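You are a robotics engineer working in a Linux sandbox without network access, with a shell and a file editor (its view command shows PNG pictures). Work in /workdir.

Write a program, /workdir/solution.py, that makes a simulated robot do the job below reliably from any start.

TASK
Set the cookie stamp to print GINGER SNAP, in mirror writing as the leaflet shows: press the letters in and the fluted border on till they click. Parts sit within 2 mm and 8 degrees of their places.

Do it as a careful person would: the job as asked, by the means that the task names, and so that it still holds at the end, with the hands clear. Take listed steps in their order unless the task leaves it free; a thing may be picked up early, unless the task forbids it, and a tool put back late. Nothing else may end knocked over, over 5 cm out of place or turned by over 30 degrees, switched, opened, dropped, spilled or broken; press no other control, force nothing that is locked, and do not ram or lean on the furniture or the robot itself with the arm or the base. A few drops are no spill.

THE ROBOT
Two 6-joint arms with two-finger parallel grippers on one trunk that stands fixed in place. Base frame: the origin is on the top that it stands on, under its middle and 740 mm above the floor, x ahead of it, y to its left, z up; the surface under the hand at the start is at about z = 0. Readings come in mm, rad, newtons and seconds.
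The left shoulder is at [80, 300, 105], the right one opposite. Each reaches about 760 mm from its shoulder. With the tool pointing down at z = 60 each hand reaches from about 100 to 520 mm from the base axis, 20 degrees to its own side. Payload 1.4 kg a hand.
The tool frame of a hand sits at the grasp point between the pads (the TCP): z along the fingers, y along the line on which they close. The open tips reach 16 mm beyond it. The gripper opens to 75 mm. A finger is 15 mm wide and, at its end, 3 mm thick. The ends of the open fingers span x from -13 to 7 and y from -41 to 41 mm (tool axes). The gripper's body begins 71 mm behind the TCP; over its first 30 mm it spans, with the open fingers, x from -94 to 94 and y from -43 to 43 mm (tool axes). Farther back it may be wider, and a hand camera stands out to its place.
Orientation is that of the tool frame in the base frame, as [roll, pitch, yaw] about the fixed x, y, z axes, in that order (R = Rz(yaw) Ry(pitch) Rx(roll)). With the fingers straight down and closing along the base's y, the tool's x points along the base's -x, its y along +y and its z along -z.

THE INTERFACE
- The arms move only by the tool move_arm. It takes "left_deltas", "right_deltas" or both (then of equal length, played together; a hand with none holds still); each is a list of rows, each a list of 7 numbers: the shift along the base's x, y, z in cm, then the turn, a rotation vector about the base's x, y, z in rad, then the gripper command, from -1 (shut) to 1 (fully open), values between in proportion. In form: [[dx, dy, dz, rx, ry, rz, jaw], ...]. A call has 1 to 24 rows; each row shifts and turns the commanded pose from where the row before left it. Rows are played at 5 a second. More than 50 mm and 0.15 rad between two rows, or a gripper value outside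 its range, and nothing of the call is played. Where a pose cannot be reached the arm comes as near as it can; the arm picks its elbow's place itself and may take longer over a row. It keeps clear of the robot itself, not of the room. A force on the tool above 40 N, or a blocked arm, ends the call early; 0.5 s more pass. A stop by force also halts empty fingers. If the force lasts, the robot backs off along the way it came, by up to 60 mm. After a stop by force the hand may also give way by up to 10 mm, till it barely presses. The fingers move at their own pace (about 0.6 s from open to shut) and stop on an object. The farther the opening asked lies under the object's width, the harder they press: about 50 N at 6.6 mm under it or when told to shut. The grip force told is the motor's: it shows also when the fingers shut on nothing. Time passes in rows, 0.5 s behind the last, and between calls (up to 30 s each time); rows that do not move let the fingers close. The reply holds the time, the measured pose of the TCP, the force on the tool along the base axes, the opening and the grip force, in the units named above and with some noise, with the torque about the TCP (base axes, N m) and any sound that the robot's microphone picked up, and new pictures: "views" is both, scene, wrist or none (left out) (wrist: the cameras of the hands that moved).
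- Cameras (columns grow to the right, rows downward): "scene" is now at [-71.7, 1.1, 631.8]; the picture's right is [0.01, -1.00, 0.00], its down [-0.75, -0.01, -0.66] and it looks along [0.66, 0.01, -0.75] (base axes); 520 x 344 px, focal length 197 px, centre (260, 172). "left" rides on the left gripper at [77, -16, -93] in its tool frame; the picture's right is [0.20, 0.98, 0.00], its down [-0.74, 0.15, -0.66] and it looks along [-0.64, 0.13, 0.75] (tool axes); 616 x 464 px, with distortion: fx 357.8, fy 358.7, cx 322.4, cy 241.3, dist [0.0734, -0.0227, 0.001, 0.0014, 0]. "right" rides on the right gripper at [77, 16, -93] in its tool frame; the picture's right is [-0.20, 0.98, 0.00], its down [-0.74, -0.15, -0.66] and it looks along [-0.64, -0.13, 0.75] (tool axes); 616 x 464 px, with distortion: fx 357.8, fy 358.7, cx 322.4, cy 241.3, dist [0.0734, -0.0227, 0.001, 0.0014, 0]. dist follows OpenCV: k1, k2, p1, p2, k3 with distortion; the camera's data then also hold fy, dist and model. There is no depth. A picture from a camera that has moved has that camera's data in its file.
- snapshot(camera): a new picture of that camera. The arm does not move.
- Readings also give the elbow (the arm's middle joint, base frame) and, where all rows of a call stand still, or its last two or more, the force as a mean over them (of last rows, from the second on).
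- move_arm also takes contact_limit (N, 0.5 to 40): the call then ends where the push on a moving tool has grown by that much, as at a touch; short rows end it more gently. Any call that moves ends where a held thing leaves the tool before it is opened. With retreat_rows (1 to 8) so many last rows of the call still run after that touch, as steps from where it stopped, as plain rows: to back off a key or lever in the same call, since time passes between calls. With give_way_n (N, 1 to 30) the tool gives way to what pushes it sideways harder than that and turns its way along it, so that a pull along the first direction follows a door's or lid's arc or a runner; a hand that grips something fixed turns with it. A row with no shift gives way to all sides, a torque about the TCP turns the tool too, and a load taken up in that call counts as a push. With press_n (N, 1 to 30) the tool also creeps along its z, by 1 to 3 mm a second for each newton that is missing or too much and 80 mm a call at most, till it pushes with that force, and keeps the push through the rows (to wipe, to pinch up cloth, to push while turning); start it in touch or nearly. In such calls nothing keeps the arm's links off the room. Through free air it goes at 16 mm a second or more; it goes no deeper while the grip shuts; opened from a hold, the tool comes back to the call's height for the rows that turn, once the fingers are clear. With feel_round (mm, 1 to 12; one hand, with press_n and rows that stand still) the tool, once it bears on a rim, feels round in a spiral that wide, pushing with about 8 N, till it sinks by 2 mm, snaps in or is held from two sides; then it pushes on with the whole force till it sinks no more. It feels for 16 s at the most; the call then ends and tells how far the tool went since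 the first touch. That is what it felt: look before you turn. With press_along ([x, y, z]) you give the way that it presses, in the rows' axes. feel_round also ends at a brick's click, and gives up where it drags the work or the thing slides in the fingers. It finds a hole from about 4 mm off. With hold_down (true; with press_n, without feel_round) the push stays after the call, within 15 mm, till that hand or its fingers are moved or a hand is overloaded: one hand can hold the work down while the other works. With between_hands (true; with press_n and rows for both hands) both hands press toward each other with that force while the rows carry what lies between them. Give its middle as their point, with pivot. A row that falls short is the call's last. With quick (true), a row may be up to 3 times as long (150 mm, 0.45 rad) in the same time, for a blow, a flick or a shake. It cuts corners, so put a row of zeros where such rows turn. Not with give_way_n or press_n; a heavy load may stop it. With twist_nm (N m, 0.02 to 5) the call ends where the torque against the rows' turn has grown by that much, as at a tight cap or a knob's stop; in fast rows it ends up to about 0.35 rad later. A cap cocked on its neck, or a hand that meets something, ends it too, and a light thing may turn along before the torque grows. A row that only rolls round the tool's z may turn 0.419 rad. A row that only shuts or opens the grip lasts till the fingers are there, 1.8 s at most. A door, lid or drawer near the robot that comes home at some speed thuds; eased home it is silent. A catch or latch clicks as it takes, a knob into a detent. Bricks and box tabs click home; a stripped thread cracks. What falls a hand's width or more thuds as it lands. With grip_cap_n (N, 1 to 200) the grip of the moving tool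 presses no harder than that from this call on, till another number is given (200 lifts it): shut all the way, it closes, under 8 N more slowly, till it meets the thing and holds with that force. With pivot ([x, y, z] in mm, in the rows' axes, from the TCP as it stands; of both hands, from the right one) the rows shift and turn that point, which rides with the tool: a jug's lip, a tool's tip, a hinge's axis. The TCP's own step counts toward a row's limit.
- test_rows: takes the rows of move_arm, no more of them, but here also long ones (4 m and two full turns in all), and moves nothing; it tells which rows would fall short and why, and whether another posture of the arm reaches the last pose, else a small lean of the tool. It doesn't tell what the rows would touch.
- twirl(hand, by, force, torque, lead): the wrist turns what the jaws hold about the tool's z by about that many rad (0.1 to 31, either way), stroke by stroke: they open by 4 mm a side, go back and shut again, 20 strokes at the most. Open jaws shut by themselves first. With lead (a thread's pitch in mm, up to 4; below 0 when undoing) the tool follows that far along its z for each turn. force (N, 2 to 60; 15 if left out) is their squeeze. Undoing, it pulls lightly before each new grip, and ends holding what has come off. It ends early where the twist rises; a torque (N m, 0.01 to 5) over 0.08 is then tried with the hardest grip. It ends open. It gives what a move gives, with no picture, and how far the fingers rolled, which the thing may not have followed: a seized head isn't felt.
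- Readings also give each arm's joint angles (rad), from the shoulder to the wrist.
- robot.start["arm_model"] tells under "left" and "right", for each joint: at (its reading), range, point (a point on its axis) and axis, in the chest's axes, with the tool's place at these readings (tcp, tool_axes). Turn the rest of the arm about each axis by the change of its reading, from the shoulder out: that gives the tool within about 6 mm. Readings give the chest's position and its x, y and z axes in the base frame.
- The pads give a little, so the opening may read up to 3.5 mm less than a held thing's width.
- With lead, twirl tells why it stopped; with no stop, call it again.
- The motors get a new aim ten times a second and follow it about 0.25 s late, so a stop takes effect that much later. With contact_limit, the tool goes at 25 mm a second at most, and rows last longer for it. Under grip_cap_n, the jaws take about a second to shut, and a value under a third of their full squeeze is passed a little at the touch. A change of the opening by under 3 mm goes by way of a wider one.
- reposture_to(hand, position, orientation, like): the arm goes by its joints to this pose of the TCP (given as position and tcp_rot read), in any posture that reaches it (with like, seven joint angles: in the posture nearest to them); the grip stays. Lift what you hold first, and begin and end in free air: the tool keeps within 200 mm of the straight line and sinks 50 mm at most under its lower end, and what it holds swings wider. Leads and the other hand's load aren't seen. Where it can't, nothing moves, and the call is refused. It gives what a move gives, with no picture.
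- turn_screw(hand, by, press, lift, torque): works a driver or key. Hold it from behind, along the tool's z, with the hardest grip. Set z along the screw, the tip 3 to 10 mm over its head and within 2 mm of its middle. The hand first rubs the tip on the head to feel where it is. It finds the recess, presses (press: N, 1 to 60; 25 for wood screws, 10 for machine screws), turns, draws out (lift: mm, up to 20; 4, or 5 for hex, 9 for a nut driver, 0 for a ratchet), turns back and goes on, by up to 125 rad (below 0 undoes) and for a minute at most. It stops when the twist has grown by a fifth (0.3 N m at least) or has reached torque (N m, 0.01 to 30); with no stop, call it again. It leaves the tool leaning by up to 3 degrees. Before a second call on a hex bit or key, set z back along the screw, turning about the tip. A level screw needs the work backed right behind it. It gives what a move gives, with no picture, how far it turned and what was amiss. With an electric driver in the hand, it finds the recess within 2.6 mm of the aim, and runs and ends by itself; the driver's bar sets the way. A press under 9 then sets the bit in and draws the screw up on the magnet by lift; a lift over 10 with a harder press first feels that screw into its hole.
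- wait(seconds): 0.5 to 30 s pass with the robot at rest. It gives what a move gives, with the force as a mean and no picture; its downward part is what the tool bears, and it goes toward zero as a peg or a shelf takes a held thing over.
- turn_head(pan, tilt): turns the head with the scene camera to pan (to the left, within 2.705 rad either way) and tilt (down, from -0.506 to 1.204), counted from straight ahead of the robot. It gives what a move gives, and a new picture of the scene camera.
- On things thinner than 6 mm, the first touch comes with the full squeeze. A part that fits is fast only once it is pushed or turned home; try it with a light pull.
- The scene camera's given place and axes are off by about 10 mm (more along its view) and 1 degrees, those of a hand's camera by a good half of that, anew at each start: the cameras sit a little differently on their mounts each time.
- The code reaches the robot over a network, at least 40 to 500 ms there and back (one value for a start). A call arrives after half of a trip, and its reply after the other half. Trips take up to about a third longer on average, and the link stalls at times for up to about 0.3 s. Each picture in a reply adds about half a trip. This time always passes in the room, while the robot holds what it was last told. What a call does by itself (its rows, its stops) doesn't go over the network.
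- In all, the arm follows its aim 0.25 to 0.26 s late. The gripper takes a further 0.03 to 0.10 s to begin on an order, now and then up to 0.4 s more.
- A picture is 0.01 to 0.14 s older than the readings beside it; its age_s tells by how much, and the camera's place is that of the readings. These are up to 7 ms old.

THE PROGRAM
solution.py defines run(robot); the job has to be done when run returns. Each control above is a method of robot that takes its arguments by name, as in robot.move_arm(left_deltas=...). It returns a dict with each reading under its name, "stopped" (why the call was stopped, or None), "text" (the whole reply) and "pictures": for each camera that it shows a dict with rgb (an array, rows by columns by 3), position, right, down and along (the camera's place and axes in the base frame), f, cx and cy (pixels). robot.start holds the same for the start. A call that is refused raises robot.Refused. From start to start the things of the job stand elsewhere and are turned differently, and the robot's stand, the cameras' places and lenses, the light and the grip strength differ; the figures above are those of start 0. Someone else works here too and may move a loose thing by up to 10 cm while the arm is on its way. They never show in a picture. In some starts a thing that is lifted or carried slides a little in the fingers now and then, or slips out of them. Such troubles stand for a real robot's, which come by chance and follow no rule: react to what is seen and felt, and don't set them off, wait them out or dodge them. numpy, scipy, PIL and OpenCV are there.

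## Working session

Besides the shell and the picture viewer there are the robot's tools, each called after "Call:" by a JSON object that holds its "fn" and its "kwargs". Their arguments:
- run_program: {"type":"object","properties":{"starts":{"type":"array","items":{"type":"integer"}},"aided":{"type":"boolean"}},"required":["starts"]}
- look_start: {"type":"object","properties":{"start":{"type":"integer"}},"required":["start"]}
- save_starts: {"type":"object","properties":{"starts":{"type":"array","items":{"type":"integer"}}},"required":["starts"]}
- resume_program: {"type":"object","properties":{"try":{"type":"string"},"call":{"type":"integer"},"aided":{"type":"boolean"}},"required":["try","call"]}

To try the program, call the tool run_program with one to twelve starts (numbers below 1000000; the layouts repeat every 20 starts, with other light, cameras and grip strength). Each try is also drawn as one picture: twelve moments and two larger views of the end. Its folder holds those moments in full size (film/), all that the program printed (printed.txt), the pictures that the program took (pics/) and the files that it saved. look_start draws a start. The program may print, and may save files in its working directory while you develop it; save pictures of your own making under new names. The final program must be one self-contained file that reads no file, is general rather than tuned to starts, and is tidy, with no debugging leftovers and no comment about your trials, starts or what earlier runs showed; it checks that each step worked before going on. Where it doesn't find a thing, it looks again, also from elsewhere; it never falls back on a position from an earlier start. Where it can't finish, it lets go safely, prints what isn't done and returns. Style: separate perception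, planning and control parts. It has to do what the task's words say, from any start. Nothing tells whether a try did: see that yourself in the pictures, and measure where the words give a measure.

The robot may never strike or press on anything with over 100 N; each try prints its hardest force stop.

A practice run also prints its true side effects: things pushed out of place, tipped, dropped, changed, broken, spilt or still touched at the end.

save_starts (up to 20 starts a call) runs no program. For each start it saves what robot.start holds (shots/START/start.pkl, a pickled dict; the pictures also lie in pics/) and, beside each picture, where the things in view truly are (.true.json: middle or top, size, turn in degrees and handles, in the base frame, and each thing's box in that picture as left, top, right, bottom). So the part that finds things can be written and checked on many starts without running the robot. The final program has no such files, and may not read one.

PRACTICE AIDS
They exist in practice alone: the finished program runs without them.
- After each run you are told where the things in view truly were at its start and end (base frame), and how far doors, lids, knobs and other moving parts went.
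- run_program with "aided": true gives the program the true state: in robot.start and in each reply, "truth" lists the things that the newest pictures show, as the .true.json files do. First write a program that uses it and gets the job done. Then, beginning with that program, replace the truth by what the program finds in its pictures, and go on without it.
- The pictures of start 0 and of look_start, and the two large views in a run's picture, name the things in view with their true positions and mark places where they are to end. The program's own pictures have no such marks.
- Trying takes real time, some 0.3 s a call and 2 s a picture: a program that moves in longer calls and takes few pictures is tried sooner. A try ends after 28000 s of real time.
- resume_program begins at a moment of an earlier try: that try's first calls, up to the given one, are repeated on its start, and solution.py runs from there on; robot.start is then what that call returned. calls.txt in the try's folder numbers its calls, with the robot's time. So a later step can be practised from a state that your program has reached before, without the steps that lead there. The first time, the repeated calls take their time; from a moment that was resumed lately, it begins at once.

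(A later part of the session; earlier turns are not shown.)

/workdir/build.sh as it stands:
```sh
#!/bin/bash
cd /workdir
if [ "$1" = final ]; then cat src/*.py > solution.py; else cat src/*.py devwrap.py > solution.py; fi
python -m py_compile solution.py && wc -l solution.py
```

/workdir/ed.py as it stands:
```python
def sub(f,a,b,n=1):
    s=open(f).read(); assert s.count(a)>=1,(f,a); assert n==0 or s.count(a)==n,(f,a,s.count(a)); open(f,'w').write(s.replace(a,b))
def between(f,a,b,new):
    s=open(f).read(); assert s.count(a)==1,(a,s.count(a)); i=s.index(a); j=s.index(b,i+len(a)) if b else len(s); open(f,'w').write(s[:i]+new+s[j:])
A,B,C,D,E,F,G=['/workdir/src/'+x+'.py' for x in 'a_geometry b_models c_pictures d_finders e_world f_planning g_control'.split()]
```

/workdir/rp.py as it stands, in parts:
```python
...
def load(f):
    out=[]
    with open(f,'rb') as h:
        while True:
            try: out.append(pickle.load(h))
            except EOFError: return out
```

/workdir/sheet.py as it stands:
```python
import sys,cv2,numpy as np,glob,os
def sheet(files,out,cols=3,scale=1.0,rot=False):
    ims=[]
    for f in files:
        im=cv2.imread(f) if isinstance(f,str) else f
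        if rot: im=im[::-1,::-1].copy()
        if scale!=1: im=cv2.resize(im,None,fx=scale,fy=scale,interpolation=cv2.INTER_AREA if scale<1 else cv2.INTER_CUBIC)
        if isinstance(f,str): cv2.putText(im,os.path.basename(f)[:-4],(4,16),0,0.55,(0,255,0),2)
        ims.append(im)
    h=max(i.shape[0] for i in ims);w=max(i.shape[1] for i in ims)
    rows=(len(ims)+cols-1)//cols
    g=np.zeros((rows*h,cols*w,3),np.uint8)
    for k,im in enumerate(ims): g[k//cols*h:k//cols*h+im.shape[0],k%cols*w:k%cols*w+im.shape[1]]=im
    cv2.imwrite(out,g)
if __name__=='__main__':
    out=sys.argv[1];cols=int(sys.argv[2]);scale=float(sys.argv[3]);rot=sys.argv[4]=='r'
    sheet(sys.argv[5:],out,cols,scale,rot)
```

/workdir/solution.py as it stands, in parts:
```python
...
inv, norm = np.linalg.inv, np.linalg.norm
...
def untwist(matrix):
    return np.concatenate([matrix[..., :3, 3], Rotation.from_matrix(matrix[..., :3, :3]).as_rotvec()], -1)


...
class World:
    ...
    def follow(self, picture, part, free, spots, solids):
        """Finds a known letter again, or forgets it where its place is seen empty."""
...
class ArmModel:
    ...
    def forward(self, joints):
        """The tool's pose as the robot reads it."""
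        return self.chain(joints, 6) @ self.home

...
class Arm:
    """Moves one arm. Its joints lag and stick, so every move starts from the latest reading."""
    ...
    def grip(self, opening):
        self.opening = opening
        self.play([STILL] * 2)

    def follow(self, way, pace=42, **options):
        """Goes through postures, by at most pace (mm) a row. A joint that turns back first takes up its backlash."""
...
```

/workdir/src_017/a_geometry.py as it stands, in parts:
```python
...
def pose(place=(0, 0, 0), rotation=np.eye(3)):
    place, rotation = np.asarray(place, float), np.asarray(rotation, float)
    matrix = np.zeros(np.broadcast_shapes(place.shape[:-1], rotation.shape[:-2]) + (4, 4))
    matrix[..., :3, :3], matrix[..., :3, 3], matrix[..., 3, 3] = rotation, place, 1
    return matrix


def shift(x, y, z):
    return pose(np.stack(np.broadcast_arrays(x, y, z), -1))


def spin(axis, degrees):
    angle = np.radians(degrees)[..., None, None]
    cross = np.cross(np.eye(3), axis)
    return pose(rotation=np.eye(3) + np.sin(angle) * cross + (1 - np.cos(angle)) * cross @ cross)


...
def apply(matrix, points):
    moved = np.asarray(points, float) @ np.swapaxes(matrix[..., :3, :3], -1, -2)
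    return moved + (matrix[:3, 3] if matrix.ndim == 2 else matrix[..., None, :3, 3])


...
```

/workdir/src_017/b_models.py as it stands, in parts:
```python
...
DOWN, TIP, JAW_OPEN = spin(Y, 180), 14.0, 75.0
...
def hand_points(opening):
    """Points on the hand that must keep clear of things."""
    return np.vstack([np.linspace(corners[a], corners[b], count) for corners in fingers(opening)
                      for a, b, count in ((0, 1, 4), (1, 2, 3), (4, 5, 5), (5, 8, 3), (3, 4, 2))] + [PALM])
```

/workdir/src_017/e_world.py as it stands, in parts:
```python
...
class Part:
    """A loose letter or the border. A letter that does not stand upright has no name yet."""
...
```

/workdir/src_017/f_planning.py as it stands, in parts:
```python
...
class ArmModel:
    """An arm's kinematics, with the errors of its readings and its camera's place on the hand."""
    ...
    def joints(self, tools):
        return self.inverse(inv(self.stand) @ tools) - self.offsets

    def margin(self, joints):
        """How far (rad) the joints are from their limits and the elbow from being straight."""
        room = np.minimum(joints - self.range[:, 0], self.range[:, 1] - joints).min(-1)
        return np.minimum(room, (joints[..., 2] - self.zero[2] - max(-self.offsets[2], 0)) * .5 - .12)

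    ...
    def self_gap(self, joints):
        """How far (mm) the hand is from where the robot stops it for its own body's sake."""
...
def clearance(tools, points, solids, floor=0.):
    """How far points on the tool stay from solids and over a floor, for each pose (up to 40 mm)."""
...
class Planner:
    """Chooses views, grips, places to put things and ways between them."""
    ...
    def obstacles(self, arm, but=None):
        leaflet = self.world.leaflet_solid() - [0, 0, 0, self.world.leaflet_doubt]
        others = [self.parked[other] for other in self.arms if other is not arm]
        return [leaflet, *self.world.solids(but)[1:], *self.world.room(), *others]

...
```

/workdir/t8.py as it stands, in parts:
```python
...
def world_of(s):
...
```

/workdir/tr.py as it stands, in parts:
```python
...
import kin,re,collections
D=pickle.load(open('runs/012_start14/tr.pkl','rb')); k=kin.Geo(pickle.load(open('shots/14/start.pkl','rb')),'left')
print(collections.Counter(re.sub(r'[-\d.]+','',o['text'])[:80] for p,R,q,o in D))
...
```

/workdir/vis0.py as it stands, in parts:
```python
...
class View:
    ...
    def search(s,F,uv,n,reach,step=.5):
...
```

View /workdir/runs/017_start7/film.png

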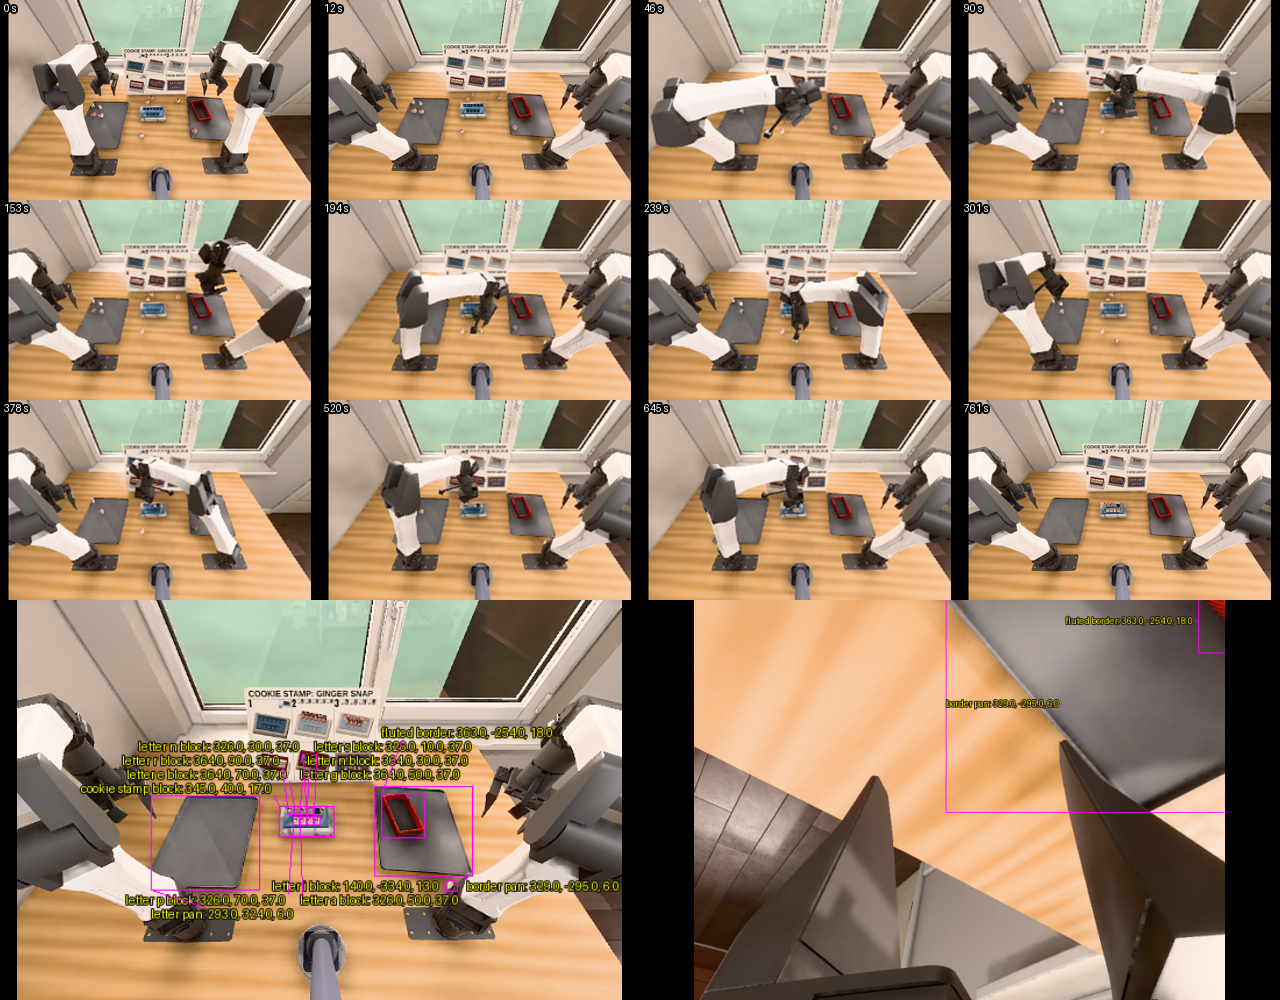

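```bash
cd /workdir; cat t8.py | head -60; cat lib.py | head -30; cat rp.py; python lay.py | cut -c1-150
```

```text
from t3 import *
def world_of(s):
    L=layout(s); g=lambda n:[t for t in L if n in t['name']][0]
    W=World(truthpose(g('leaflet'),'lf'),truthpose(g('stamp block'),'st'),(660+g('stamp block')['centre'][1],660-g('stamp block')['centre'][1])); W.leaflet_doubt=0; W.bare[:]=1
    for t in L:
        if t['name'].endswith('pan'):
            q=np.abs(apply(inv(pose(t['centre'])@spin(Z,t['yaw'])),TABLE.reshape(-1,3))[:,:2]); W.bare[(q<np.array(t['size'][:2])/2).all(1).reshape(W.bare.shape)]=0
        elif t['name'].startswith('letter'):
            M=truthpose(t,'l'); n=t['name'][7].upper()
            if t['tilt']>20: M=pose(t['centre'])@spin(Z,{3:90,15:0,16:0}[s])@spin(Y,t['tilt'])@shift(0,0,-13); n='?'
            W.parts.append(Part(n,M))
    W.parts.append(Part(BORDER_NAME,truthpose(g('fluted'),'bo'))); return W
if __name__=='__main__':
  for s in map(int,sys.argv[1:]):
    st=pickle.load(open(f'shots/{s}/start.pkl','rb')); A=[ArmModel(st,h) for h in ('left','right')]; W=world_of(s); P=Planner(W,A); out=[]; t0=time.time()
    for k,(name,seat) in enumerate(list(zip(TEXT,SEATS))+[(BORDER_NAME,BORDER_SEAT)]):
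        seats=seat@spin(Z,[0,180] if name==BORDER_NAME or name in SAME_UPSIDE_DOWN else [0]); o=name[:2]+':'
        for it in range(5):
            parts=W.named(name) or W.named('?')
            if not parts: o+='-'; W.filled.add(k); break
            pk=min([P.choose_pick(p,seats if p.name==name else ()) for p in parts],key=lambda p:p.cost)
            if pk.cost>=100: o+='FAIL%.0f'%pk.cost; break
            p=pk.part; W.parts.remove(p); put=P.choose_put(pk.arm,p,pk.grip,seats if p.name==name else ())
            o+='%s%.0f/%.0f'%(pk.arm.side[0],tool_tilt(p.pose@pk.grip),pk.cost)
            try:
                pts=np.r_[hand_points(18),apply(inv(pk.grip),p.shape.points[::3,:3])]
                a=pk.arm.within_reach(raised(p.pose@pk.grip,54)); P.route(pk.arm,a,pk.arm.within_reach(raised((W.stamp@put.seat if put.seat is not None else raised(put.pose,10))@pk.grip,44)),pts)
            except Trouble: o+='NOWAY'
            if put.seat is not None: W.filled.add(k); break
            o+='>'; p.pose=put.pose
            if p.name=='?' and lean(p.pose)<25: p.name=name; p.pose=levelled(p.pose,0)
            elif p.name=='?':
                z=p.pose[:3,2]; p.pose=p.pose@np.eye(4); c=apply(p.pose,MIDDLE); ax=unit(np.cross(z,Z)); p.pose=shift(c[0],c[1],9)@spin(ax,lean(p.pose)-90)@pose(-c)@p.pose
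            W.parts.append(p)
        out.append(o)
    print(s,' '.join(out),'%.0fs'%(time.time()-t0),flush=True)
import glob,pickle,json,time
exec(''.join(open(f).read() for f in sorted(glob.glob('/workdir/src/*.py'))))
np.set_printoptions(suppress=True,linewidth=200,precision=2)
from sheet import sheet
def overlay(pic,rows,M,k=4,solids=(),size=None):
    uv,n=pic.project_edges(rows,M); ok=pic.sees(apply(M,rows[:,:3]),solids); off,c=pic.find_edges(uv,n,rows[:,9:],2)
    cx,cy=np.clip(uv[ok].mean(0) if ok.any() else uv.mean(0),0,[615,463]); h=(size or 300)/k/2
    A=np.array([[k,0,-k*(cx-h)],[0,k,-k*(cy-h)]]); im=cv2.warpAffine(pic.rgb.astype(np.uint8)[:,:,::-1].copy(),A,(int(2*h*k),)*2,flags=cv2.INTER_CUBIC)
    for p,o,f,cc in zip(uv,ok,off,c):
        if o: cv2.circle(im,tuple(int(x) for x in np.round(A@np.r_[p,1])),1,(0,255,0) if abs(f)<.8 and cc>.045 else (255,80,0),-1)
    return im[::-1,::-1].copy()
import pickle
def load(f):
    out=[]
    with open(f,'rb') as h:
        while True:
            try: out.append(pickle.load(h))
            except EOFError: return out
0 10 st 395,90,-90 bo 400,-175,-77 lf 658,173,-89 | gaps let 48 bo 26 st 42 lf 19 r 193 539 x 217.0 539.0
1 10 st 345,40,-90 bo 398,-264,-87 lf 603,54,-90 | gaps let 39 bo 34 st 42 lf 41 r 208 499 x 170.0 466.0
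2 10 st 345,90,-90 bo 380,-200,-86 lf 587,110,-91 | gaps let 67 bo 85 st 35 lf 56 r 135 460 x 118.0 433.0
3 10 st 425,51,-91 bo 401,-241,-82 lf 654,165,-94 | gaps let 55 bo 26 st 71 lf 62 r 193 508 x 216.0 543.0
4 10 st 395,90,-90 bo 462,-214,82 lf 657,75,-89 | gaps let 67 bo 43 st 72 lf 49 r 216 493 x 111.0 546.0
5 9 st 345,-110,-90 bo 337,-411,83 lf 596,-130,-90 | gaps let 97 bo 85 st 36 lf 43 r 164 456 x 156.0 489.0
6 10 st 395,90,-90 bo 421,-207,-88 lf 656,81,-90 | gaps let 56 bo 44 st 37 lf 29 r 184 499 x 176.0 559.0
7 9 st 345,40,-90 bo 363,-254,9 lf 607,20,-89 | gaps let 45 bo 72 st 37 lf 36 r 198 482 x 207.0 474.0
8 9 st 371,-1,-87 bo 319,-290,99 lf 619,18,-91 | gaps let 46 bo 118 st 34 lf 40 r 103 481 x 163.0 485.0
9 9 st 345,-10,-90 bo 367,-306,-87 lf 619,-25,-89 | gaps let 45 bo 77 st 57 lf 34 r 145 486 x 95.0 487.0
10 10 st 345,90,-90 bo 380,-200,-86 lf 610,87,-89 | gaps let 50 bo 29 st 55 lf 35 r 198 502 x 138.0 480.0
11 9 st 345,-110,-90 bo 376,-455,-177 lf 611,-113,-89 | gaps let 45 bo 93 st 69 lf 40 r 159 494 x 122.0 474.0
12 9 st 376,-94,-90 bo 393,-453,-92 lf 621,-114,-90 | gaps let 48 bo 159 st 37 lf 29 r 119 509 x 170.0 495.0
13 9 st 345,140,-90 bo 315,-189,-103 lf 592,140,-87 | gaps let 55 bo 76 st 42 lf 42 r 179 447 x 184.0 453.0
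14 10 st 345,-10,-90 bo 370,-286,-83 lf 593,-62,-91 | gaps let 85 bo 25 st 44 lf 32 r 136 490 x 196.0 509.0
15 10 st 395,40,-90 bo 442,-254,-85 lf 664,28,-90 | gaps let 57 bo 28 st 51 lf 13 r 266 523 x 322.0 555.0
16 9 st 395,-160,-90 bo 432,-472,-90 lf 656,-239,-94 | gaps let 67 bo 158 st 101 lf 199 r 169 490 x 161.0 534.0
17 10 st 395,40,-90 bo 435,-255,-87 lf 653,-10,-94 | gaps let 57 bo 65 st 30 lf 54 r 134 511 x 105.0 506.0
18 9 st 395,-60,-90 bo 425,-382,-111 lf 662,-63,-88 | gaps let 65 bo 124 st 31 lf 55 r 176 512 x 236.0 539.0
19 9 st 345,140,-90 bo 385,-168,-91 lf 605,29,-91 | gaps let 49 bo 32 st 35 lf 82 r 157 534 x 188.0 588.0
```

```bash
cd /workdir; cat > n7.py <<'EOF'
from t8 import *
s=7; st=pickle.load(open(f'shots/{s}/start.pkl','rb')); A=[ArmModel(st,h) for h in ('left','right')]; W=world_of(s); P=Planner(W,A)
print(A[1].point, A[1].range, A[1].links, A[1].zero, A[1].sign, A[1].wrist)
part=Part('I',shift(140,-334,0)@spin(Z,150))
for arm in A:
  for turn in (0,90,180,270):
    for tilt in range(-60,61,10):
        g=spin(Z,turn) @ shift(tilt / 6 - 1.5, 0, 15 + .08 * np.abs(tilt))@ spin(Y, -tilt) @ DOWN @ shift(0, 0, -TIP)
        T=part.pose@g; j=arm.joints(T); m=arm.margin(j)
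        if m>-.1: print(arm.side,turn,tilt,j,'m%.2f'%m,'self%.0f'%arm.self_gap(j),'z',T[:3,2],'x',T[:3,0], 'room %.0f'%clearance(T[None],hand_points(34),P.obstacles(arm,part))[0])
EOF
python n7.py
```

```text
[[  60.  -300.    63.9]
 [  80.  -299.9  104.8]
 [ 190.7 -299.4  344.5]
 [ 441.5 -298.4  371.1]
 [ 481.6 -298.2  297.4]
 [ 442.4 -298.1  261.8]] [[-2.58  3.02]
 [-1.54  2.06]
 [ 0.03  3.05]
 [-1.54  1.54]
 [ 0.03  3.11]
 [-2.06  2.06]] [264.03 252.21  74.02] [-0.    1.57  0.24  1.33  1.57 -0.  ] [ 1. -1.  1. -1. -1.  1.] [ -44.05    0.02 -166.35]
left 90 50 [ 1.33  1.14  0.63  0.66  1.01 -0.55] m0.08 self171 z [-0.38 -0.66 -0.64] x [ 0.32  0.56 -0.77] room -112
left 90 60 [ 1.31  0.99  1.04  0.23  0.91 -0.47] m0.28 self167 z [-0.43 -0.75 -0.5 ] x [ 0.25  0.43 -0.87] room -95
right 0 -60 [ 2.49  0.3   2.89  0.99  1.68 -0.07] m0.16 self-46 z [ 0.75 -0.43 -0.5 ] x [ 0.43 -0.25  0.87] room -19
right 0 -50 [ 2.47 -0.07  2.93  1.14  1.68 -0.1 ] m0.12 self-44 z [ 0.66 -0.38 -0.64] x [ 0.56 -0.32  0.77] room 2
right 0 -40 [ 2.43 -0.44  2.93  1.34  1.69 -0.15] m0.12 self-40 z [ 0.56 -0.32 -0.77] x [ 0.66 -0.38  0.64] room 15
right 0 -30 [ 2.33 -0.79  2.9   1.54  1.71 -0.25] m-0.00 self-49 z [ 0.43 -0.25 -0.87] x [ 0.75 -0.43  0.5 ] room 16
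right 90 -60 [-1.59  0.45  2.5   1.17  1.14  0.27] m0.36 self-29 z [ 0.43  0.75 -0.5 ] x [0.25 0.43 0.87] room -19
right 90 -50 [-1.56  0.23  2.55  1.15  1.17  0.36] m0.38 self-40 z [ 0.38  0.66 -0.64] x [0.32 0.56 0.77] room 2
right 90 -40 [-1.51  0.01  2.6   1.15  1.21  0.47] m0.39 self-50 z [ 0.32  0.56 -0.77] x [0.38 0.66 0.64] room 15
right 90 -30 [-1.43 -0.21  2.63  1.15  1.26  0.59] m0.39 self-58 z [ 0.25  0.43 -0.87] x [0.43 0.75 0.5 ] room 16
right 90 -20 [-1.32 -0.42  2.66  1.16  1.33  0.75] m0.37 self-63 z [ 0.17  0.3  -0.94] x [0.47 0.81 0.34] room 16
right 90 -10 [-1.14 -0.61  2.67  1.18  1.43  0.95] m0.35 self-64 z [ 0.09  0.15 -0.98] x [0.49 0.85 0.17] room 16
right 90 0 [-0.88 -0.74  2.67  1.21  1.57  1.22] m0.33 self-62 z [-0. -0. -1.] x [ 0.5   0.87 -0.  ] room 14
right 90 10 [-0.54 -0.78  2.66  1.26  1.75  1.55] m0.28 self-58 z [-0.09 -0.15 -0.98] x [ 0.49  0.85 -0.17] room 14
right 90 20 [-0.2  -0.7   2.64  1.32  1.9   1.91] m0.15 self-53 z [-0.17 -0.3  -0.94] x [ 0.47  0.81 -0.34] room 13
right 180 -60 [-0.48  0.63  2.16  1.4   1.53  0.02] m0.13 self-25 z [-0.75  0.43 -0.5 ] x [-0.43  0.25  0.87] room -19
right 180 -50 [-0.48  0.46  2.22  1.33  1.54  0.03] m0.20 self-31 z [-0.66  0.38 -0.64] x [-0.56  0.32  0.77] room 2
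right 180 -40 [-0.48  0.28  2.29  1.27  1.54  0.04] m0.27 self-39 z [-0.56  0.32 -0.77] x [-0.66  0.38  0.64] room 15
right 180 -30 [-0.47  0.09  2.37  1.21  1.55  0.04] m0.33 self-49 z [-0.43  0.25 -0.87] x [-0.75  0.43  0.5 ] room 16
right 180 -20 [-0.47 -0.11  2.44  1.15  1.55  0.05] m0.38 self-61 z [-0.3   0.17 -0.94] x [-0.81  0.47  0.34] room 16
right 180 -10 [-0.46 -0.31  2.52  1.11  1.56  0.07] m0.43 self-70 z [-0.15  0.09 -0.98] x [-0.85  0.49  0.17] room 16
right 180 0 [-0.44 -0.54  2.6   1.08  1.57  0.08] m0.45 self-65 z [ 0. -0. -1.] x [-0.87  0.5  -0.  ] room 14
right 180 10 [-0.42 -0.78  2.66  1.08  1.59  0.11] m0.39 self-68 z [ 0.15 -0.09 -0.98] x [-0.85  0.49 -0.17] room 14
right 180 20 [-0.37 -1.03  2.72  1.11  1.62  0.15] m0.33 self-63 z [ 0.3  -0.17 -0.94] x [-0.81  0.47 -0.34] room 13
right 180 30 [-0.25 -1.3   2.77  1.17  1.71  0.24] m0.24 self-51 z [ 0.43 -0.25 -0.87] x [-0.75  0.43 -0.5 ] room 13
right 180 40 [ 0.33 -1.48  2.79  1.33  2.08  0.72] m0.05 self-56 z [ 0.56 -0.32 -0.77] x [-0.66  0.38 -0.64] room 13
right 270 -60 [ 0.59  0.5   2.42  1.23  1.96 -0.24] m0.31 self-16 z [-0.43 -0.75 -0.5 ] x [-0.25 -0.43  0.87] room -19
right 270 -50 [ 0.57  0.29  2.47  1.19  1.93 -0.32] m0.34 self-26 z [-0.38 -0.66 -0.64] x [-0.32 -0.56  0.77] room 2
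right 270 -40 [ 0.53  0.08  2.52  1.17  1.89 -0.41] m0.37 self-37 z [-0.32 -0.56 -0.77] x [-0.38 -0.66  0.64] room 15
right 270 -30 [ 0.47 -0.13  2.57  1.15  1.85 -0.51] m0.38 self-47 z [-0.25 -0.43 -0.87] x [-0.43 -0.75  0.5 ] room 16
right 270 -20 [ 0.38 -0.34  2.61  1.15  1.78 -0.64] m0.39 self-56 z [-0.17 -0.3  -0.94] x [-0.47 -0.81  0.34] room 16
right 270 -10 [ 0.24 -0.53  2.64  1.16  1.7  -0.8 ] m0.38 self-63 z [-0.09 -0.15 -0.98] x [-0.49 -0.85  0.17] room 16
right 270 0 [ 0.03 -0.69  2.66  1.17  1.57 -1.02] m0.36 self-67 z [ 0.  0. -1.] x [-0.5  -0.87 -0.  ] room 14
right 270 10 [-0.27 -0.78  2.66  1.22  1.4  -1.31] m0.32 self-68 z [ 0.09  0.15 -0.98] x [-0.49 -0.85 -0.17] room 14
right 270 20 [-0.62 -0.76  2.66  1.28  1.22 -1.67] m0.25 self-65 z [ 0.17  0.3  -0.94] x [-0.47 -0.81 -0.34] room 13
right 270 30 [-0.94 -0.63  2.64  1.36  1.1  -2.04] m0.02 self-58 z [ 0.25  0.43 -0.87] x [-0.43 -0.75 -0.5 ] room 13
```

```bash
cd /workdir; ls -t *.py | head -50 | tr '\n' ' '; echo; ls keep runs; head -c 1500 e1.py; echo ...; head -c 1500 t9.py; echo ...; grep -l "test_rows" *.py; grep -h "out of reach" keep/*/log.txt | wc -l
```

```text
n7.py devwrap.py solution.py devwrap_plain.py rep.py tr2.py tq.py tp.py bh.py bc.py bv.py bt.py rl.py t8.py te.py fr4.py fr.py fr3.py tv.py v6.py v5.py v4.py v3.py fr2.py v2.py v1.py ed.py rp.py t9.py t7.py t6.py t5.py t4.py t3.py v0.py tr.py e1.py bo0.py old.py gl2.py gl1.py lib.py lf0.py lay.py exp_base.py cal0.py gl0.py em1.py em0.py st0.py 
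keep:
016_start12
016_start15
016_start16
016_start17
016_start3
016_start5
017_start10
017_start11
017_start13
017_start14
017_start16
017_start18
017_start19
017_start2
017_start4
017_start6
017_start7
017_start9

runs:
002_start1
003_start1
004_start1
006_start1
006_start14
006_start8
007_start14
008_start14
009_start14
010_start14
011_start14
012_start14
013_start0
013_start1
014_start0
015_start1
015_start12
015_start15
015_start16
015_start3
015_start8
016_start12
016_start15
016_start16
016_start17
016_start3
016_start5
017_start10
017_start11
017_start13
017_start14
017_start16
017_start18
017_start19
017_start2
017_start4
017_start6
017_start7
017_start9
def run(robot):
    A=C(robot,'left'); k=A.k; rng=np.random.default_rng(0); out=[]; shown=0
    print(k.rng.round(2).tolist(),k.at,k.base,k.L,k.z0,k.r0)
    while len(out)<420:
        r=rng.uniform(70,330); az=np.radians(rng.uniform(-125,100)); p=np.array([60+r*np.cos(az),300+r*np.sin(az),rng.choice([30,30,80,140])])
        R=Rz(np.degrees(az)+rng.uniform(-115,115))@Ry(rng.uniform(-40,40))@DOWN
        q,m=k.iks(p,R)
        if m[0]<.03: continue
        q0=A.q(A.cmd); n=10; P=[A.F(q0+(q[0]-q0)*i/n) for i in range(n+1)]
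        rows=[[float(x) for x in list((b[:3,3]-a[:3,3])/10)+list(logR(b[:3,:3]@a[:3,:3].T))+[0]] for a,b in zip(P,P[1:])]
        o=robot.test_rows(left_deltas=rows); out.append((p,R,q[0],o))
        if shown<1 or (shown<3 and 'body' in str(o)): print(str(o)[:700]); shown+=1
    pickle.dump(out,open('tr.pkl','wb'))
...
from t8 import *
s=8; st=pickle.load(open(f'shots/{s}/start.pkl','rb')); A=[ArmModel(st,h) for h in ('left','right')]; W=world_of(s); P=Planner(W,A)
for p in W.named('G'): print(p.pose[:3,3],heading(p.pose))
p=min(W.named('G'),key=lambda p:p.pose[0,3]); a=A[int(p.pose[1,3]<0)]; G=grips_for('G'); T=p.pose@G; q=a.joints(T)
for i in np.where(a.margin(q)>-.05)[0]:
    if i%15 in (0,2,4,7,10,14): print(i//15*90,i%15*5-35,a.margin(q[i]).round(2),a.self_gap(q[i]).round(),clearance(T[i:i+1],hand_points(34),P.obstacles(a,p)),q[i])
A=A[0]
D=pickle.load(open('runs/012_start14/tr.pkl','rb')); g=A.self_gap(np.array([d[2] for d in D]))
for d,x in zip(D,g):
    r=np.hypot(d[0][0]-60,d[0][1]-300)
    if r<125 and d[0][2]<50: print(int(r),d[2][1:],int(x),d[3]['text'][27:75].replace('\n',' '))
...
e1.py
1
```

```bash
cd /workdir; cat > n7b.py <<'EOF'
from t8 import *
st=pickle.load(open(f'shots/14/start.pkl','rb')); A=ArmModel(st,'left')
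D=pickle.load(open('runs/012_start14/tr.pkl','rb')); g=A.self_gap(np.array([d[2] for d in D]))
import collections,re
print(D[0][3].keys())
seen=collections.Counter(re.sub(r'[-\d.]+','#',d[3]['text']) for d in D)
for k,v in seen.most_common(8): print(v,k[:420].replace('\n',' '))
for i in np.argsort(g)[:45]:
    d=D[i]; r=np.hypot(d[0][0]-60,d[0][1]-300)
    print(int(r),int(d[0][2]),d[2][1:],int(g[i]),d[3]['text'][27:100].replace('\n',' '))
EOF
python n7b.py | cut -c1-460; grep -h "out of reach" keep/*/log.txt | cut -c1-200; grep -h -A12 "pick_up.*(17[0-9]\.\|pick_up.*(16[0-9]\." keep/016_start12/log.txt | cut -c1-160 | head -30
```

```text
dict_keys(['stopped', 'text', 'every row is in reach', 'truth', 'pictures'])
282 every row is in reach
42 left hand would fall short: row #, # (row #: the arm would meet the robot's body; short by # mm and # rad; no clear posture reaches the last pose from here)
31 left hand would fall short: row # (row #: the arm would meet the robot's body; short by # mm and # rad; no clear posture reaches the last pose from here; it does with the tool turned by [#, #, #] rad about the base axes)
25 left hand would fall short: row # (row #: the arm would meet the robot's body; short by # mm and # rad; no clear posture reaches the last pose from here)
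13 left hand would fall short: row #, #, # (row #: the arm would meet the robot's body; short by # mm and # rad; no clear posture reaches the last pose from here)
12 left hand would fall short: row #, # (row #: the arm would meet the robot's body; short by # mm and # rad; no clear posture reaches the last pose from here; it does with the tool turned by [#, #, #] rad about the base axes)
4 left hand would fall short: row #, #, # (row #: the arm would meet the robot's body; short by # mm and # rad; another posture of the arm reaches the last pose)
4 left hand would fall short: row #, #, # (row #: the arm would meet the robot's body; short by # mm and # rad; no clear posture reaches the last pose from here; it does with the tool turned by [#, #, #] rad about the base axes)
313 30 [ 0.24  1.92  1.08  1.34 -1.99] -111  row 9, 10 (row 9: the arm would meet the robot's body; short by 42.0 mm 
292 80 [-0.13  2.15  0.72  1.34 -0.48] -108  row 9, 10 (row 9: the arm would meet the robot's body; short by 54.0 mm 
329 140 [0.35 1.55 1.43 1.05 1.2 ] -108  row 10 (row 10: the arm would meet the robot's body; short by 45.0 mm an
294 80 [ 0.17  1.81  1.08  1.53 -0.44] -108  row 8, 9, 10 (row 8: the arm would meet the robot's body; short by 17.0 
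325 30 [ 0.34  1.8   1.17  1.21 -2.  ] -108  row 9, 10 (row 9: the arm would meet the robot's body; short by 58.0 mm 
281 140 [0.09 1.66 1.37 1.61 1.05] -107  row 10 (row 10: the arm would meet the robot's body; short by 53.0 mm an
257 30 [-0.01  2.2   0.89  1.33 -1.3 ] -106  row 8, 9, 10 (row 8: the arm would meet the robot's body; short by 52.0 
288 30 [0.25 1.93 0.96 1.58 0.65] -106  row 9, 10 (row 9: the arm would meet the robot's body; short by 46.0 mm 
319 80 [ 0.4   1.69  1.27  1.99 -1.1 ] -105  row 8, 9, 10 (row 8: the arm would meet the robot's body; short by 69.0 
270 80 [0.04 1.95 1.05 1.66 0.67] -105  row 10 (row 10: the arm would meet the robot's body; short by 50.0 mm an
321 30 [0.17 2.02 0.78 1.91 1.07] -104  row 8, 9, 10 (row 8: the arm would meet the robot's body; short by 49.0 
283 30 [0.18 2.   1.1  1.95 1.93] -102  row 10 (row 10: the arm would meet the robot's body; short by 27.0 mm an
266 80 [0.03 1.96 1.12 1.63 1.12] -102  row 10 (row 10: the arm would meet the robot's body; short by 41.0 mm an
228 30 [ 0.32  2.    1.15  1.85 -0.67] -99  row 8, 9, 10 (row 8: the arm would meet the robot's body; short by 47.0 
293 30 [0.11 2.12 0.9  1.47 1.7 ] -98  row 7, 8, 9, 10 (row 7: the arm would meet the robot's body; short by 12
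307 80 [ 0.59  1.47  1.5   1.97 -0.72] -97  row 9, 10 (row 9: the arm would meet the robot's body; short by 53.0 mm 
264 140 [-0.22  1.97  1.02  1.39 -0.43] -93  row 9, 10 (row 9: the arm would meet the robot's body; short by 18.0 mm 
161 30 [ 0.38  2.02  1.3   1.61 -0.06] -93  row 9, 10 (row 9: the arm would meet the robot's body; short by 18.0 mm 
281 80 [-0.04  2.03  0.98  1.96  1.16] -92  row 9, 10 (row 9: the arm would meet the robot's body; short by 26.0 mm 
202 80 [-0.2   2.17  1.13  1.52 -0.97] -91 
192 30 [ 0.59  1.8   1.44  1.63 -0.08] -91  row 9, 10 (row 9: the arm would meet the robot's body; short by 15.0 mm 
255 30 [ 0.17  2.34  0.81  2.24 -1.3 ] -89  row 7, 8, 9, 10 (row 7: the arm would meet the robot's body; short by 16
269 80 [ 0.2   1.96  1.19  2.02 -1.12] -88  row 7, 8, 9, 10 (row 7: the arm would meet the robot's body; short by 4.
295 30 [ 0.11  2.09  0.95  1.55 -1.86] -87  row 9, 10 (row 9: the arm would meet the robot's body; short by 18.0 mm 
285 30 [-0.16  2.41  0.41  1.22 -0.58] -87  row 7, 8, 9, 10 (row 7: the arm would meet the robot's body; short by 8.
241 30 [0.42 1.82 1.23 1.5  0.22] -86  row 8, 9, 10 (row 8: the arm would meet the robot's body; short by 6.0 m
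216 30 [ 0.21  2.15  1.07  1.92 -0.85] -82  row 8, 9, 10 (row 8: the arm would meet the robot's body; short by 43.0 
213 30 [ 0.05  2.17  0.96  1.58 -0.17] -82  row 8, 9, 10 (row 8: the arm would meet the robot's body; short by 53.0 
290 30 [0.13 2.05 0.96 1.8  1.55] -81  row 7, 8, 9, 10 (row 7: the arm would meet the robot's body; short by 46
186 80 [0.04 2.04 1.29 1.44 0.49] -81  row 8, 9, 10 (row 8: the arm would meet the robot's body; short by 4.0 m
225 30 [-0.16  2.35  0.95  1.55 -1.84] -79  row 8, 9, 10 (row 8: the arm would meet the robot's body; short by 47.0 
124 30 [-0.92  2.72  0.9   1.56 -0.01] -77  row 8, 9, 10 (row 8: the arm would meet the robot's body; short by 17.0 
239 140 [-0.15  2.11  1.28  2.14 -1.4 ] -76  row 10 (row 10: the arm would meet the robot's body; short by 29.0 mm an
70 30 [-1.06  2.72  1.26  1.9   0.96] -76  row 9, 10 (row 9: the arm would meet the robot's body; short by 29.0 mm 
305 30 [ 0.38  1.95  1.    2.06 -1.19] -75  row 7, 8, 9, 10 (row 7: the arm would meet the robot's body; short by 51
288 80 [ 0.18  1.86  1.18  1.78 -1.2 ] -75  row 9, 10 (row 9: the arm would meet the robot's body; short by 50.0 mm 
301 80 [ 0.24  1.89  1.14  2.02 -1.27] -75 
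98 30 [-0.94  2.71  1.02  1.57  0.  ] -74  row 8, 9, 10 (row 8: the arm would meet the robot's body; short by 22.0 
218 30 [-0.14  2.34  0.94  1.54 -1.53] -74  row 9, 10 (row 9: the arm would meet the robot's body; short by 45.0 mm 
259 30 [0.08 2.14 0.94 1.52 1.26] -73  row 10 (row 10: the arm would meet the robot's body; short by 8.0 mm and
200 140 [-0.08  1.86  1.44  1.63 -0.63] -72 
73 30 [-0.26  2.69  1.19  1.27  0.53] -72  row 9, 10 (row 9: the arm would meet the robot's body; short by 25.0 mm 
164 80 [0.29 1.94 1.49 1.41 0.24] -71  row 10 (row 10: the arm would meet the robot's body; short by 29.0 mm an
83 30 [-0.72  2.68  1.37  1.03 -1.91] -70  row 8, 9, 10 (row 8: the arm would meet the robot's body; short by 7.0 m
290 30 [0.21 2.1  0.9  1.19 1.38] -69 
 740  1235        ** move_arm ['right hand out of reach, approached as far as the arm can'] ([265.6, 167.1, 110.4], [-1.4, -3.0, -1.5], 2.4) 
  96   187    pick_up Pick 4.3 right I(178.1,-252.7,1.8 h155 l0) (176.0,-251.8,17.2 tilt5)
  98   193      SEE#98 nostamp I(154,-250|1.5)!!16 | known bRNNPESIANENPRIS  0.6s
  98   193      forget I(178.1,-252.7,1.8 h155 l0) -> None
  98   193      TROUBLE it is not where it was
  98   193    choose_pick  -> Pick 8.4 right I(154.3,-249.5,2.2 h156 l0) (150.0,-247.6,18.8 tilt20)
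  98   193    pick_up Pick 8.4 right I(154.3,-249.5,2.2 h156 l0) (150.0,-247.6,18.8 tilt20)
 100   195      SEE#100 nostamp I(153,-248|1.5)!!19 | known bRNNPESANENPRIS  0.5s
 101   196      settle (148.2,-245.9,40.6 tilt21) err [1.7 1.  0.8] n 1 True
 103   199      settle (148.2,-245.9,20.6 tilt21) err [0.8 0.8 0.2] n 2 True
 104   199      SEE#104 nostamp I(154,-248|1.5)!!17 | known bRNNPESANENPRIS  0.6s
 107   202      SEE#107 nostamp  | known bRNNPESANENPRS | held I(154.2,-248.1,55.9 h156 l1) True grip[ -1.4  -0.3 -31.1 -32.1   1.1 176.9] 0.4s
 107   202    choose_put  -> Put 1.3 False (19.0,-30.0,-10.0 h90 l0)
 107   202    insert (19.0,-30.0,-10.0 h90 l0) 1
--
 384   660    pick_up Pick 3.0 right A(164.9,6.9,1.2 h151 l1) (162.7,8.2,16.5 tilt4)
 386   662      SEE#386 nostamp A(161,9|1.5)!!19 | known bPPNA  0.7s
 388   665      settle (159.2,9.8,37.4 tilt5) err [0.2 0.7 0.2] n 2 True
 389   666      settle (159.2,9.8,17.4 tilt5) err [0.9 1.2 0.3] n 1 True
 390   666      SEE#390 nostamp A(164,7|1.5)!!16 | known bPPNA  0.7s
 391   668      settle (161.9,8.0,16.3 tilt4) err [1.  0.7 0.3] n 1 True
 392   668      SEE#392 nostamp A(165,7|1.5)!!15 | known bPPNA  0.6s
 395   672      SEE#395 nostamp  | known bPPN | held A(162.3,5.5,57.2 h152 l1) True grip[  -1.5   -0.3  -28.3    5.3   -0.4 -179.7] 0.5s
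 395   672    choose_put  -> Put 0.1 False (-19.0,10.0,-10.0 h-90 l0)
 395   672    insert (-19.0,10.0,-10.0 h-90 l0) 8
 395   672      line_up [33 28] [23 19 15]
 397   676        SEE#397 st(361.9,-89.3,34.8 h0 l0) P(448,-21|1.5)!!16 | known bPPN | held A(342.0,-77.1,66.2 h-90 l1) True grip[  -1.5   -0.3  -28.2    5.3   
 399   679        lower (33, 28) err [0.7 1.4 0.2] True
```

```bash
cd /workdir; cat > exp_reach.py <<'EOF'


def run(robot):
    import pickle
    arm = Arm(robot, 'right', lambda *a: None); m = arm.model; rng = np.random.default_rng(1); out = []
    arm.follow([m.joints(shift(260, -300, 120) @ DOWN)]); arm.grip(34)
    while len(out) < 1300:
        r, az = rng.uniform(60, 135), rng.uniform(-60, 60)
        tilt, head = rng.uniform(-55, 40), rng.uniform(-180, 180)
        T = shift(60, -300, 0) @ spin(Z, az) @ shift(r, 0, rng.choice([18, 18, 18, 40, 65])) @ spin(Z, head) @ spin(Y, -tilt) @ spin(X, rng.choice([0, 0, rng.uniform(-20, 20)])) @ DOWN @ shift(0, 0, -TIP)
        q = m.joints(T)
        if m.margin(q) < .03 or m.self_gap(q) > 0: continue
        poses = m.forward(np.linspace(arm.joints, q, 17))
        rows = np.c_[np.diff(poses[:, :3, 3], axis=0) / 10, untwist(poses[1:] @ inv(poses[:-1]))[:, 3:], [34 / 37.5 - 1] * 16]
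        o = robot.test_rows(right_deltas=rows.tolist())
        out.append((r, az, tilt, head, q, o['text']))
    pickle.dump(out, open('tr.pkl', 'wb'))
EOF
cat src/*.py exp_reach.py > solution.py
```

```text
(no output)
```

Call:
{"fn": "run_program", "kwargs": {"starts": [7], "aided": true}}

```text
start 7: the program ran to its end; ended at 570 s after 1302 calls; force stops 0; side effects: none; picture: runs/018_start7/film.png
truly, at the start (base frame, mm): cookie stamp block middle [345.0, 40.0, 17.0], turned -90.0 degrees; letter g block middle [337.0, 395.0, 17.0], turned 174.0 degrees; letter n block middle [395.0, 375.0, 17.0], turned 139.0 degrees; letter g block middle [446.0, -124.0, 13.0], turned 29.0 degrees; letter e block middle [207.0, 98.0, 13.0], turned 29.0 degrees; letter r block middle [225.0, -190.0, 17.0], turned 44.0 degrees; letter s block middle [331.0, 350.0, 17.0], turned -8.0 degrees; letter n block middle [474.0, 53.0, 13.0], turned 52.0 degrees; letter a block middle [405.0, 425.0, 17.0], turned -59.0 degrees; letter p block middle [432.0, 79.0, 13.0], turned 26.0 degrees; fluted border middle [363.0, -254.0, 18.0], turned 9.0 degrees; border pan middle [329.0, -295.0, 6.0], turned -95.0 degrees; letter pan middle [293.0, 324.0, 6.0], turned -92.0 degrees; cookie stamp leaflet middle [607.0, 20.0, 133.0], turned -89.0 degrees
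truly, at the end (base frame, mm): cookie stamp block middle [345.0, 40.0, 17.0], turned -90.0 degrees; letter g block middle [337.0, 395.0, 17.0], turned 174.0 degrees; letter n block middle [395.0, 375.0, 17.0], turned 139.0 degrees; letter g block middle [446.0, -124.0, 13.0], turned 29.0 degrees; letter e block middle [207.0, 98.0, 13.0], turned 29.0 degrees; letter r block middle [225.0, -190.0, 17.0], turned 44.0 degrees; letter s block middle [331.0, 350.0, 17.0], turned -8.0 degrees; letter n block middle [474.0, 53.0, 13.0], turned 52.0 degrees; letter a block middle [405.0, 425.0, 17.0], turned -59.0 degrees; letter p block middle [432.0, 79.0, 13.0], turned 26.0 degrees; fluted border middle [363.0, -254.0, 18.0], turned 9.0 degrees; border pan middle [329.0, -295.0, 6.0], turned -95.0 degrees; letter pan middle [293.0, 324.0, 6.0], turned -92.0 degrees; cookie stamp leaflet middle [607.0, 20.0, 133.0], turned -89.0 degrees
```

```bash
cd /workdir; ./build.sh; cp runs/018_start7/tr.pkl keep/tr7.pkl; cat > n7c.py <<'EOF'
from t8 import *
import re
st=pickle.load(open(f'shots/7/start.pkl','rb')); A=ArmModel(st,'right')
D=pickle.load(open('keep/tr7.pkl','rb')); Q=np.array([d[4] for d in D]); g=A.self_gap(Q); ok=np.array(['every row' in d[5] for d in D])
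print(ok.mean())
for lo in range(-90,0,10):
    m=(g>=lo)&(g<lo+10); print(lo,m.sum(),'%.2f'%ok[m].mean() if m.any() else '')
T=A.forward(Q); tip=apply(T,(TIP*Z)[None])[:,0]; r=np.array([d[0] for d in D]); tilt=np.array([d[2] for d in D]); head=np.array([d[3] for d in D])
m=(tip[:,2]<25)&(r>78)&(r<96)
for i in sorted(np.flatnonzero(m),key=lambda i:(round(head[i]/30),tilt[i])):
    s=re.search(r'short by ([\d.]+)',D[i][5]); print('h%.0f t%.0f r%.0f g%.0f %s'%(head[i],tilt[i],r[i],g[i],'OK' if ok[i] else 'x'+(s.group(1) if s else '?')),end='; ')
EOF
python n7c.py
```

```text
2188 solution.py
0.30846153846153845
-90 42 0.00
-80 137 0.00
-70 169 0.00
-60 199 0.01
-50 228 0.19
-40 191 0.50
-30 166 0.69
-20 104 0.83
-10 64 0.94
h-167 t-52 r84 g-56 x16.0; h-172 t-29 r88 g-61 x9.0; h-159 t-54 r88 g-62 x7.0; h-155 t-53 r93 g-71 x17.0; h-140 t-49 r83 g-78 x4.0; h-140 t-41 r81 g-68 x10.0; h-142 t-38 r89 g-77 x8.0; h-138 t-32 r93 g-72 x10.0; h-156 t-29 r84 g-66 x13.0; h-152 t-18 r87 g-56 x8.0; h-143 t-14 r91 g-50 x2.0; h-153 t-6 r84 g-65 x8.0; h-113 t-44 r96 g-51 x5.0; h-125 t-27 r93 g-44 x7.0; h-131 t-19 r95 g-64 x11.0; h-127 t-17 r92 g-56 x5.0; h-125 t-16 r85 g-73 x11.0; h-110 t-12 r87 g-62 x5.0; h-123 t-4 r80 g-51 x6.0; h-117 t2 r83 g-50 x4.0; h-132 t3 r83 g-54 x4.0; h-86 t-44 r93 g-25 x5.0; h-85 t-36 r85 g-48 x6.0; h-83 t-35 r88 g-37 x8.0; h-102 t-32 r93 g-54 x4.0; h-98 t-31 r96 g-70 x4.0; h-101 t-27 r91 g-83 x4.0; h-93 t-22 r87 g-36 OK; h-99 t-20 r95 g-57 x8.0; h-104 t-17 r80 g-71 x6.0; h-97 t-13 r87 g-65 x8.0; h-93 t-12 r85 g-39 OK; h-103 t-11 r90 g-78 x9.0; h-102 t-2 r82 g-65 x9.0; h-86 t13 r83 g-68 x8.0; h-85 t14 r94 g-60 x6.0; h-84 t20 r82 g-72 x9.0; h-84 t22 r80 g-67 x8.0; h-76 t23 r83 g-76 x8.0; h-60 t-33 r80 g-21 x6.0; h-47 t-27 r81 g-27 OK; h-47 t-17 r90 g-23 OK; h-70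 t-14 r86 g-50 x10.0; h-46 t-6 r83 g-58 x10.0; h-67 t-2 r95 g-52 x9.0; h-60 t1 r95 g-58 x4.0; h-46 t3 r85 g-53 x10.0; h-61 t4 r94 g-56 x9.0; h-47 t7 r86 g-59 x11.0; h-73 t10 r88 g-70 x6.0; h-55 t19 r83 g-78 x7.0; h-65 t20 r85 g-71 x8.0; h-50 t23 r92 g-71 x9.0; h-49 t25 r88 g-59 x8.0; h-71 t31 r93 g-63 x3.0; h-50 t36 r78 g-81 x7.0; h-28 t-54 r90 g-18 OK; h-19 t-52 r87 g-22 OK; h-36 t-51 r88 g-16 OK; h-44 t-48 r93 g-17 OK; h-20 t-45 r79 g-32 OK; h-41 t-40 r92 g-19 OK; h-35 t-36 r81 g-32 OK; h-37 t-30 r93 g-24 OK; h-37 t-26 r88 g-30 OK; h-37 t-24 r82 g-34 x6.0; h-43 t-20 r80 g-12 OK; h-17 t-14 r84 g-56 x9.0; h-29 t-14 r84 g-42 OK; h-37 t0 r92 g-36 OK; h-35 t0 r94 g-34 OK; h-17 t4 r80 g-54 x11.0; h-27 t10 r95 g-39 x4.0; h-31 t10 r81 g-53 x11.0; h-38 t11 r89 g-55 x10.0; h-36 t14 r92 g-53 x10.0; h-34 t18 r84 g-63 x6.0; h-24 t20 r91 g-54 x6.0; h-21 t21 r83 g-56 x5.0; h-39 t27 r95 g-71 x6.0; h-27 t29 r80 g-73 x10.0; h-41 t34 r93 g-86 x9.0; h-32 t39 r86 g-82 x8.0; h-2 t-53 r89 g-21 OK; h8 t-52 r79 g-30 OK; h-2 t-44 r89 g-29 OK; h12 t-43 r96 g-23 OK; h-8 t-35 r79 g-44 OK; h-2 t-34 r95 g-34 OK; h-13 t-23 r89 g-48 x11.0; h-6 t-19 r91 g-56 x5.0; h1 t-19 r93 g-53 x5.0; h2 t-15 r82 g-48 x8.0; h12 t-9 r87 g-62 x9.0; h-0 t-2 r81 g-68 x7.0; h-11 t2 r78 g-56 x4.0; h5 t4 r90 g-65 x3.0; h8 t6 r79 g-66 x10.0; h7 t9 r94 g-64 x8.0; h-12 t13 r81 g-60 x11.0; h11 t19 r79 g-56 x10.0; h3 t32 r86 g-56 x11.0; h11 t34 r90 g-54 x4.0; h-8 t35 r80 g-74 x5.0; h12 t35 r86 g-61 x11.0; h24 t-54 r96 g-15 OK; h37 t-54 r92 g-15 OK; h43 t-48 r79 g-25 OK; h20 t-48 r86 g-25 OK; h25 t-46 r91 g-20 OK; h30 t-41 r83 g-30 OK; h28 t-39 r95 g-23 OK; h33 t-37 r86 g-34 x8.0; h25 t-26 r86 g-40 x9.0; h26 t-25 r92 g-36 x6.0; h38 t-24 r91 g-48 x9.0; h44 t-17 r94 g-20 x3.0; h30 t-9 r88 g-42 x10.0; h17 t-3 r95 g-54 x3.0; h43 t3 r79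 g-56 x10.0; h26 t20 r91 g-55 x10.0; h20 t20 r79 g-54 x7.0; h41 t20 r82 g-69 x7.0; h24 t25 r95 g-59 x6.0; h37 t25 r87 g-73 x4.0; h31 t27 r93 g-68 x4.0; h30 t37 r95 g-79 x11.0; h34 t39 r84 g-83 x10.0; h31 t39 r91 g-81 x6.0; h57 t-54 r85 g-35 x8.0; h68 t-41 r83 g-29 x7.0; h47 t-41 r93 g-16 x9.0; h50 t-36 r87 g-19 x9.0; h69 t-32 r90 g-24 x7.0; h73 t-29 r95 g-27 OK; h70 t-29 r79 g-36 x9.0; h50 t-25 r91 g-22 x10.0; h62 t-19 r80 g-41 x6.0; h69 t-16 r86 g-52 x6.0; h58 t-15 r93 g-27 OK; h54 t-11 r79 g-45 x10.0; h60 t-3 r85 g-57 x12.0; h48 t-2 r94 g-41 x10.0; h64 t4 r92 g-62 x8.0; h66 t5 r82 g-72 x8.0; h63 t6 r79 g-75 x10.0; h70 t12 r87 g-73 x11.0; h54 t15 r82 g-76 x4.0; h47 t19 r83 g-72 x10.0; h47 t21 r81 g-75 x10.0; h70 t21 r78 g-80 x4.0; h69 t27 r94 g-39 OK; h64 t28 r83 g-77 x5.0; h101 t-52 r79 g-43 x9.0; h97 t-51 r93 g-29 x7.0; h84 t-51 r95 g-14 x3.0; h93 t-50 r83 g-16 x3.0; h83 t-48 r91 g-20 x7.0; h81 t-48 r92 g-15 x5.0; h79 t-44 r87 g-22 x5.0; h97 t-37 r93 g-45 x5.0; h78 t-31 r92 g-33 OK; h95 t-29 r85 g-57 x9.0; h82 t-27 r87 g-51 x3.0; h92 t-19 r79 g-68 x5.0; h105 t-7 r90 g-60 x11.0; h88 t-6 r82 g-70 x10.0; h98 t2 r82 g-65 x7.0; h79 t6 r81 g-79 x6.0; h76 t7 r91 g-67 x7.0; h92 t13 r93 g-56 x3.0; h91 t15 r86 g-61 x4.0; h93 t22 r82 g-56 x9.0; h76 t27 r89 g-77 x10.0; h80 t30 r88 g-59 x11.0; h117 t-54 r85 g-48 x12.0; h107 t-54 r79 g-44 x13.0; h115 t-49 r87 g-52 x10.0; h133 t-43 r94 g-80 x6.0; h123 t-39 r92 g-71 x6.0; h134 t-35 r94 g-63 x7.0; h121 t-34 r79 g-80 x6.0; h124 t-33 r93 g-72 x9.0; h127 t-28 r79 g-82 x10.0; h132 t-23 r78 g-78 x6.0; h110 t-14 r82 g-66 x8.0; h127 t-12 r85 g-70 x7.0; h107 t-9 r94 g-34 OK; h124 t-1 r86 g-37 x9.0; h110 t1 r80 g-58 x11.0; h127 t3 r82 g-49 x6.0; h113 t4 r90 g-48 x5.0; h107 t10 r86 g-51 x7.0; h111 t13 r92 g-42 x8.0; h110 t14 r90 g-43 x9.0; h154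 t-55 r94 g-71 x12.0; h144 t-54 r79 g-75 x14.0; h140 t-54 r94 g-72 x12.0; h164 t-35 r81 g-56 x4.0; h150 t-34 r84 g-71 x7.0; h156 t-31 r82 g-65 x12.0; h158 t-27 r90 g-64 x7.0; h146 t-15 r90 g-50 x6.0; h135 t-14 r95 g-46 x10.0; h143 t-10 r82 g-49 x4.0; h167 t-32 r88 g-50 x12.0; 
```

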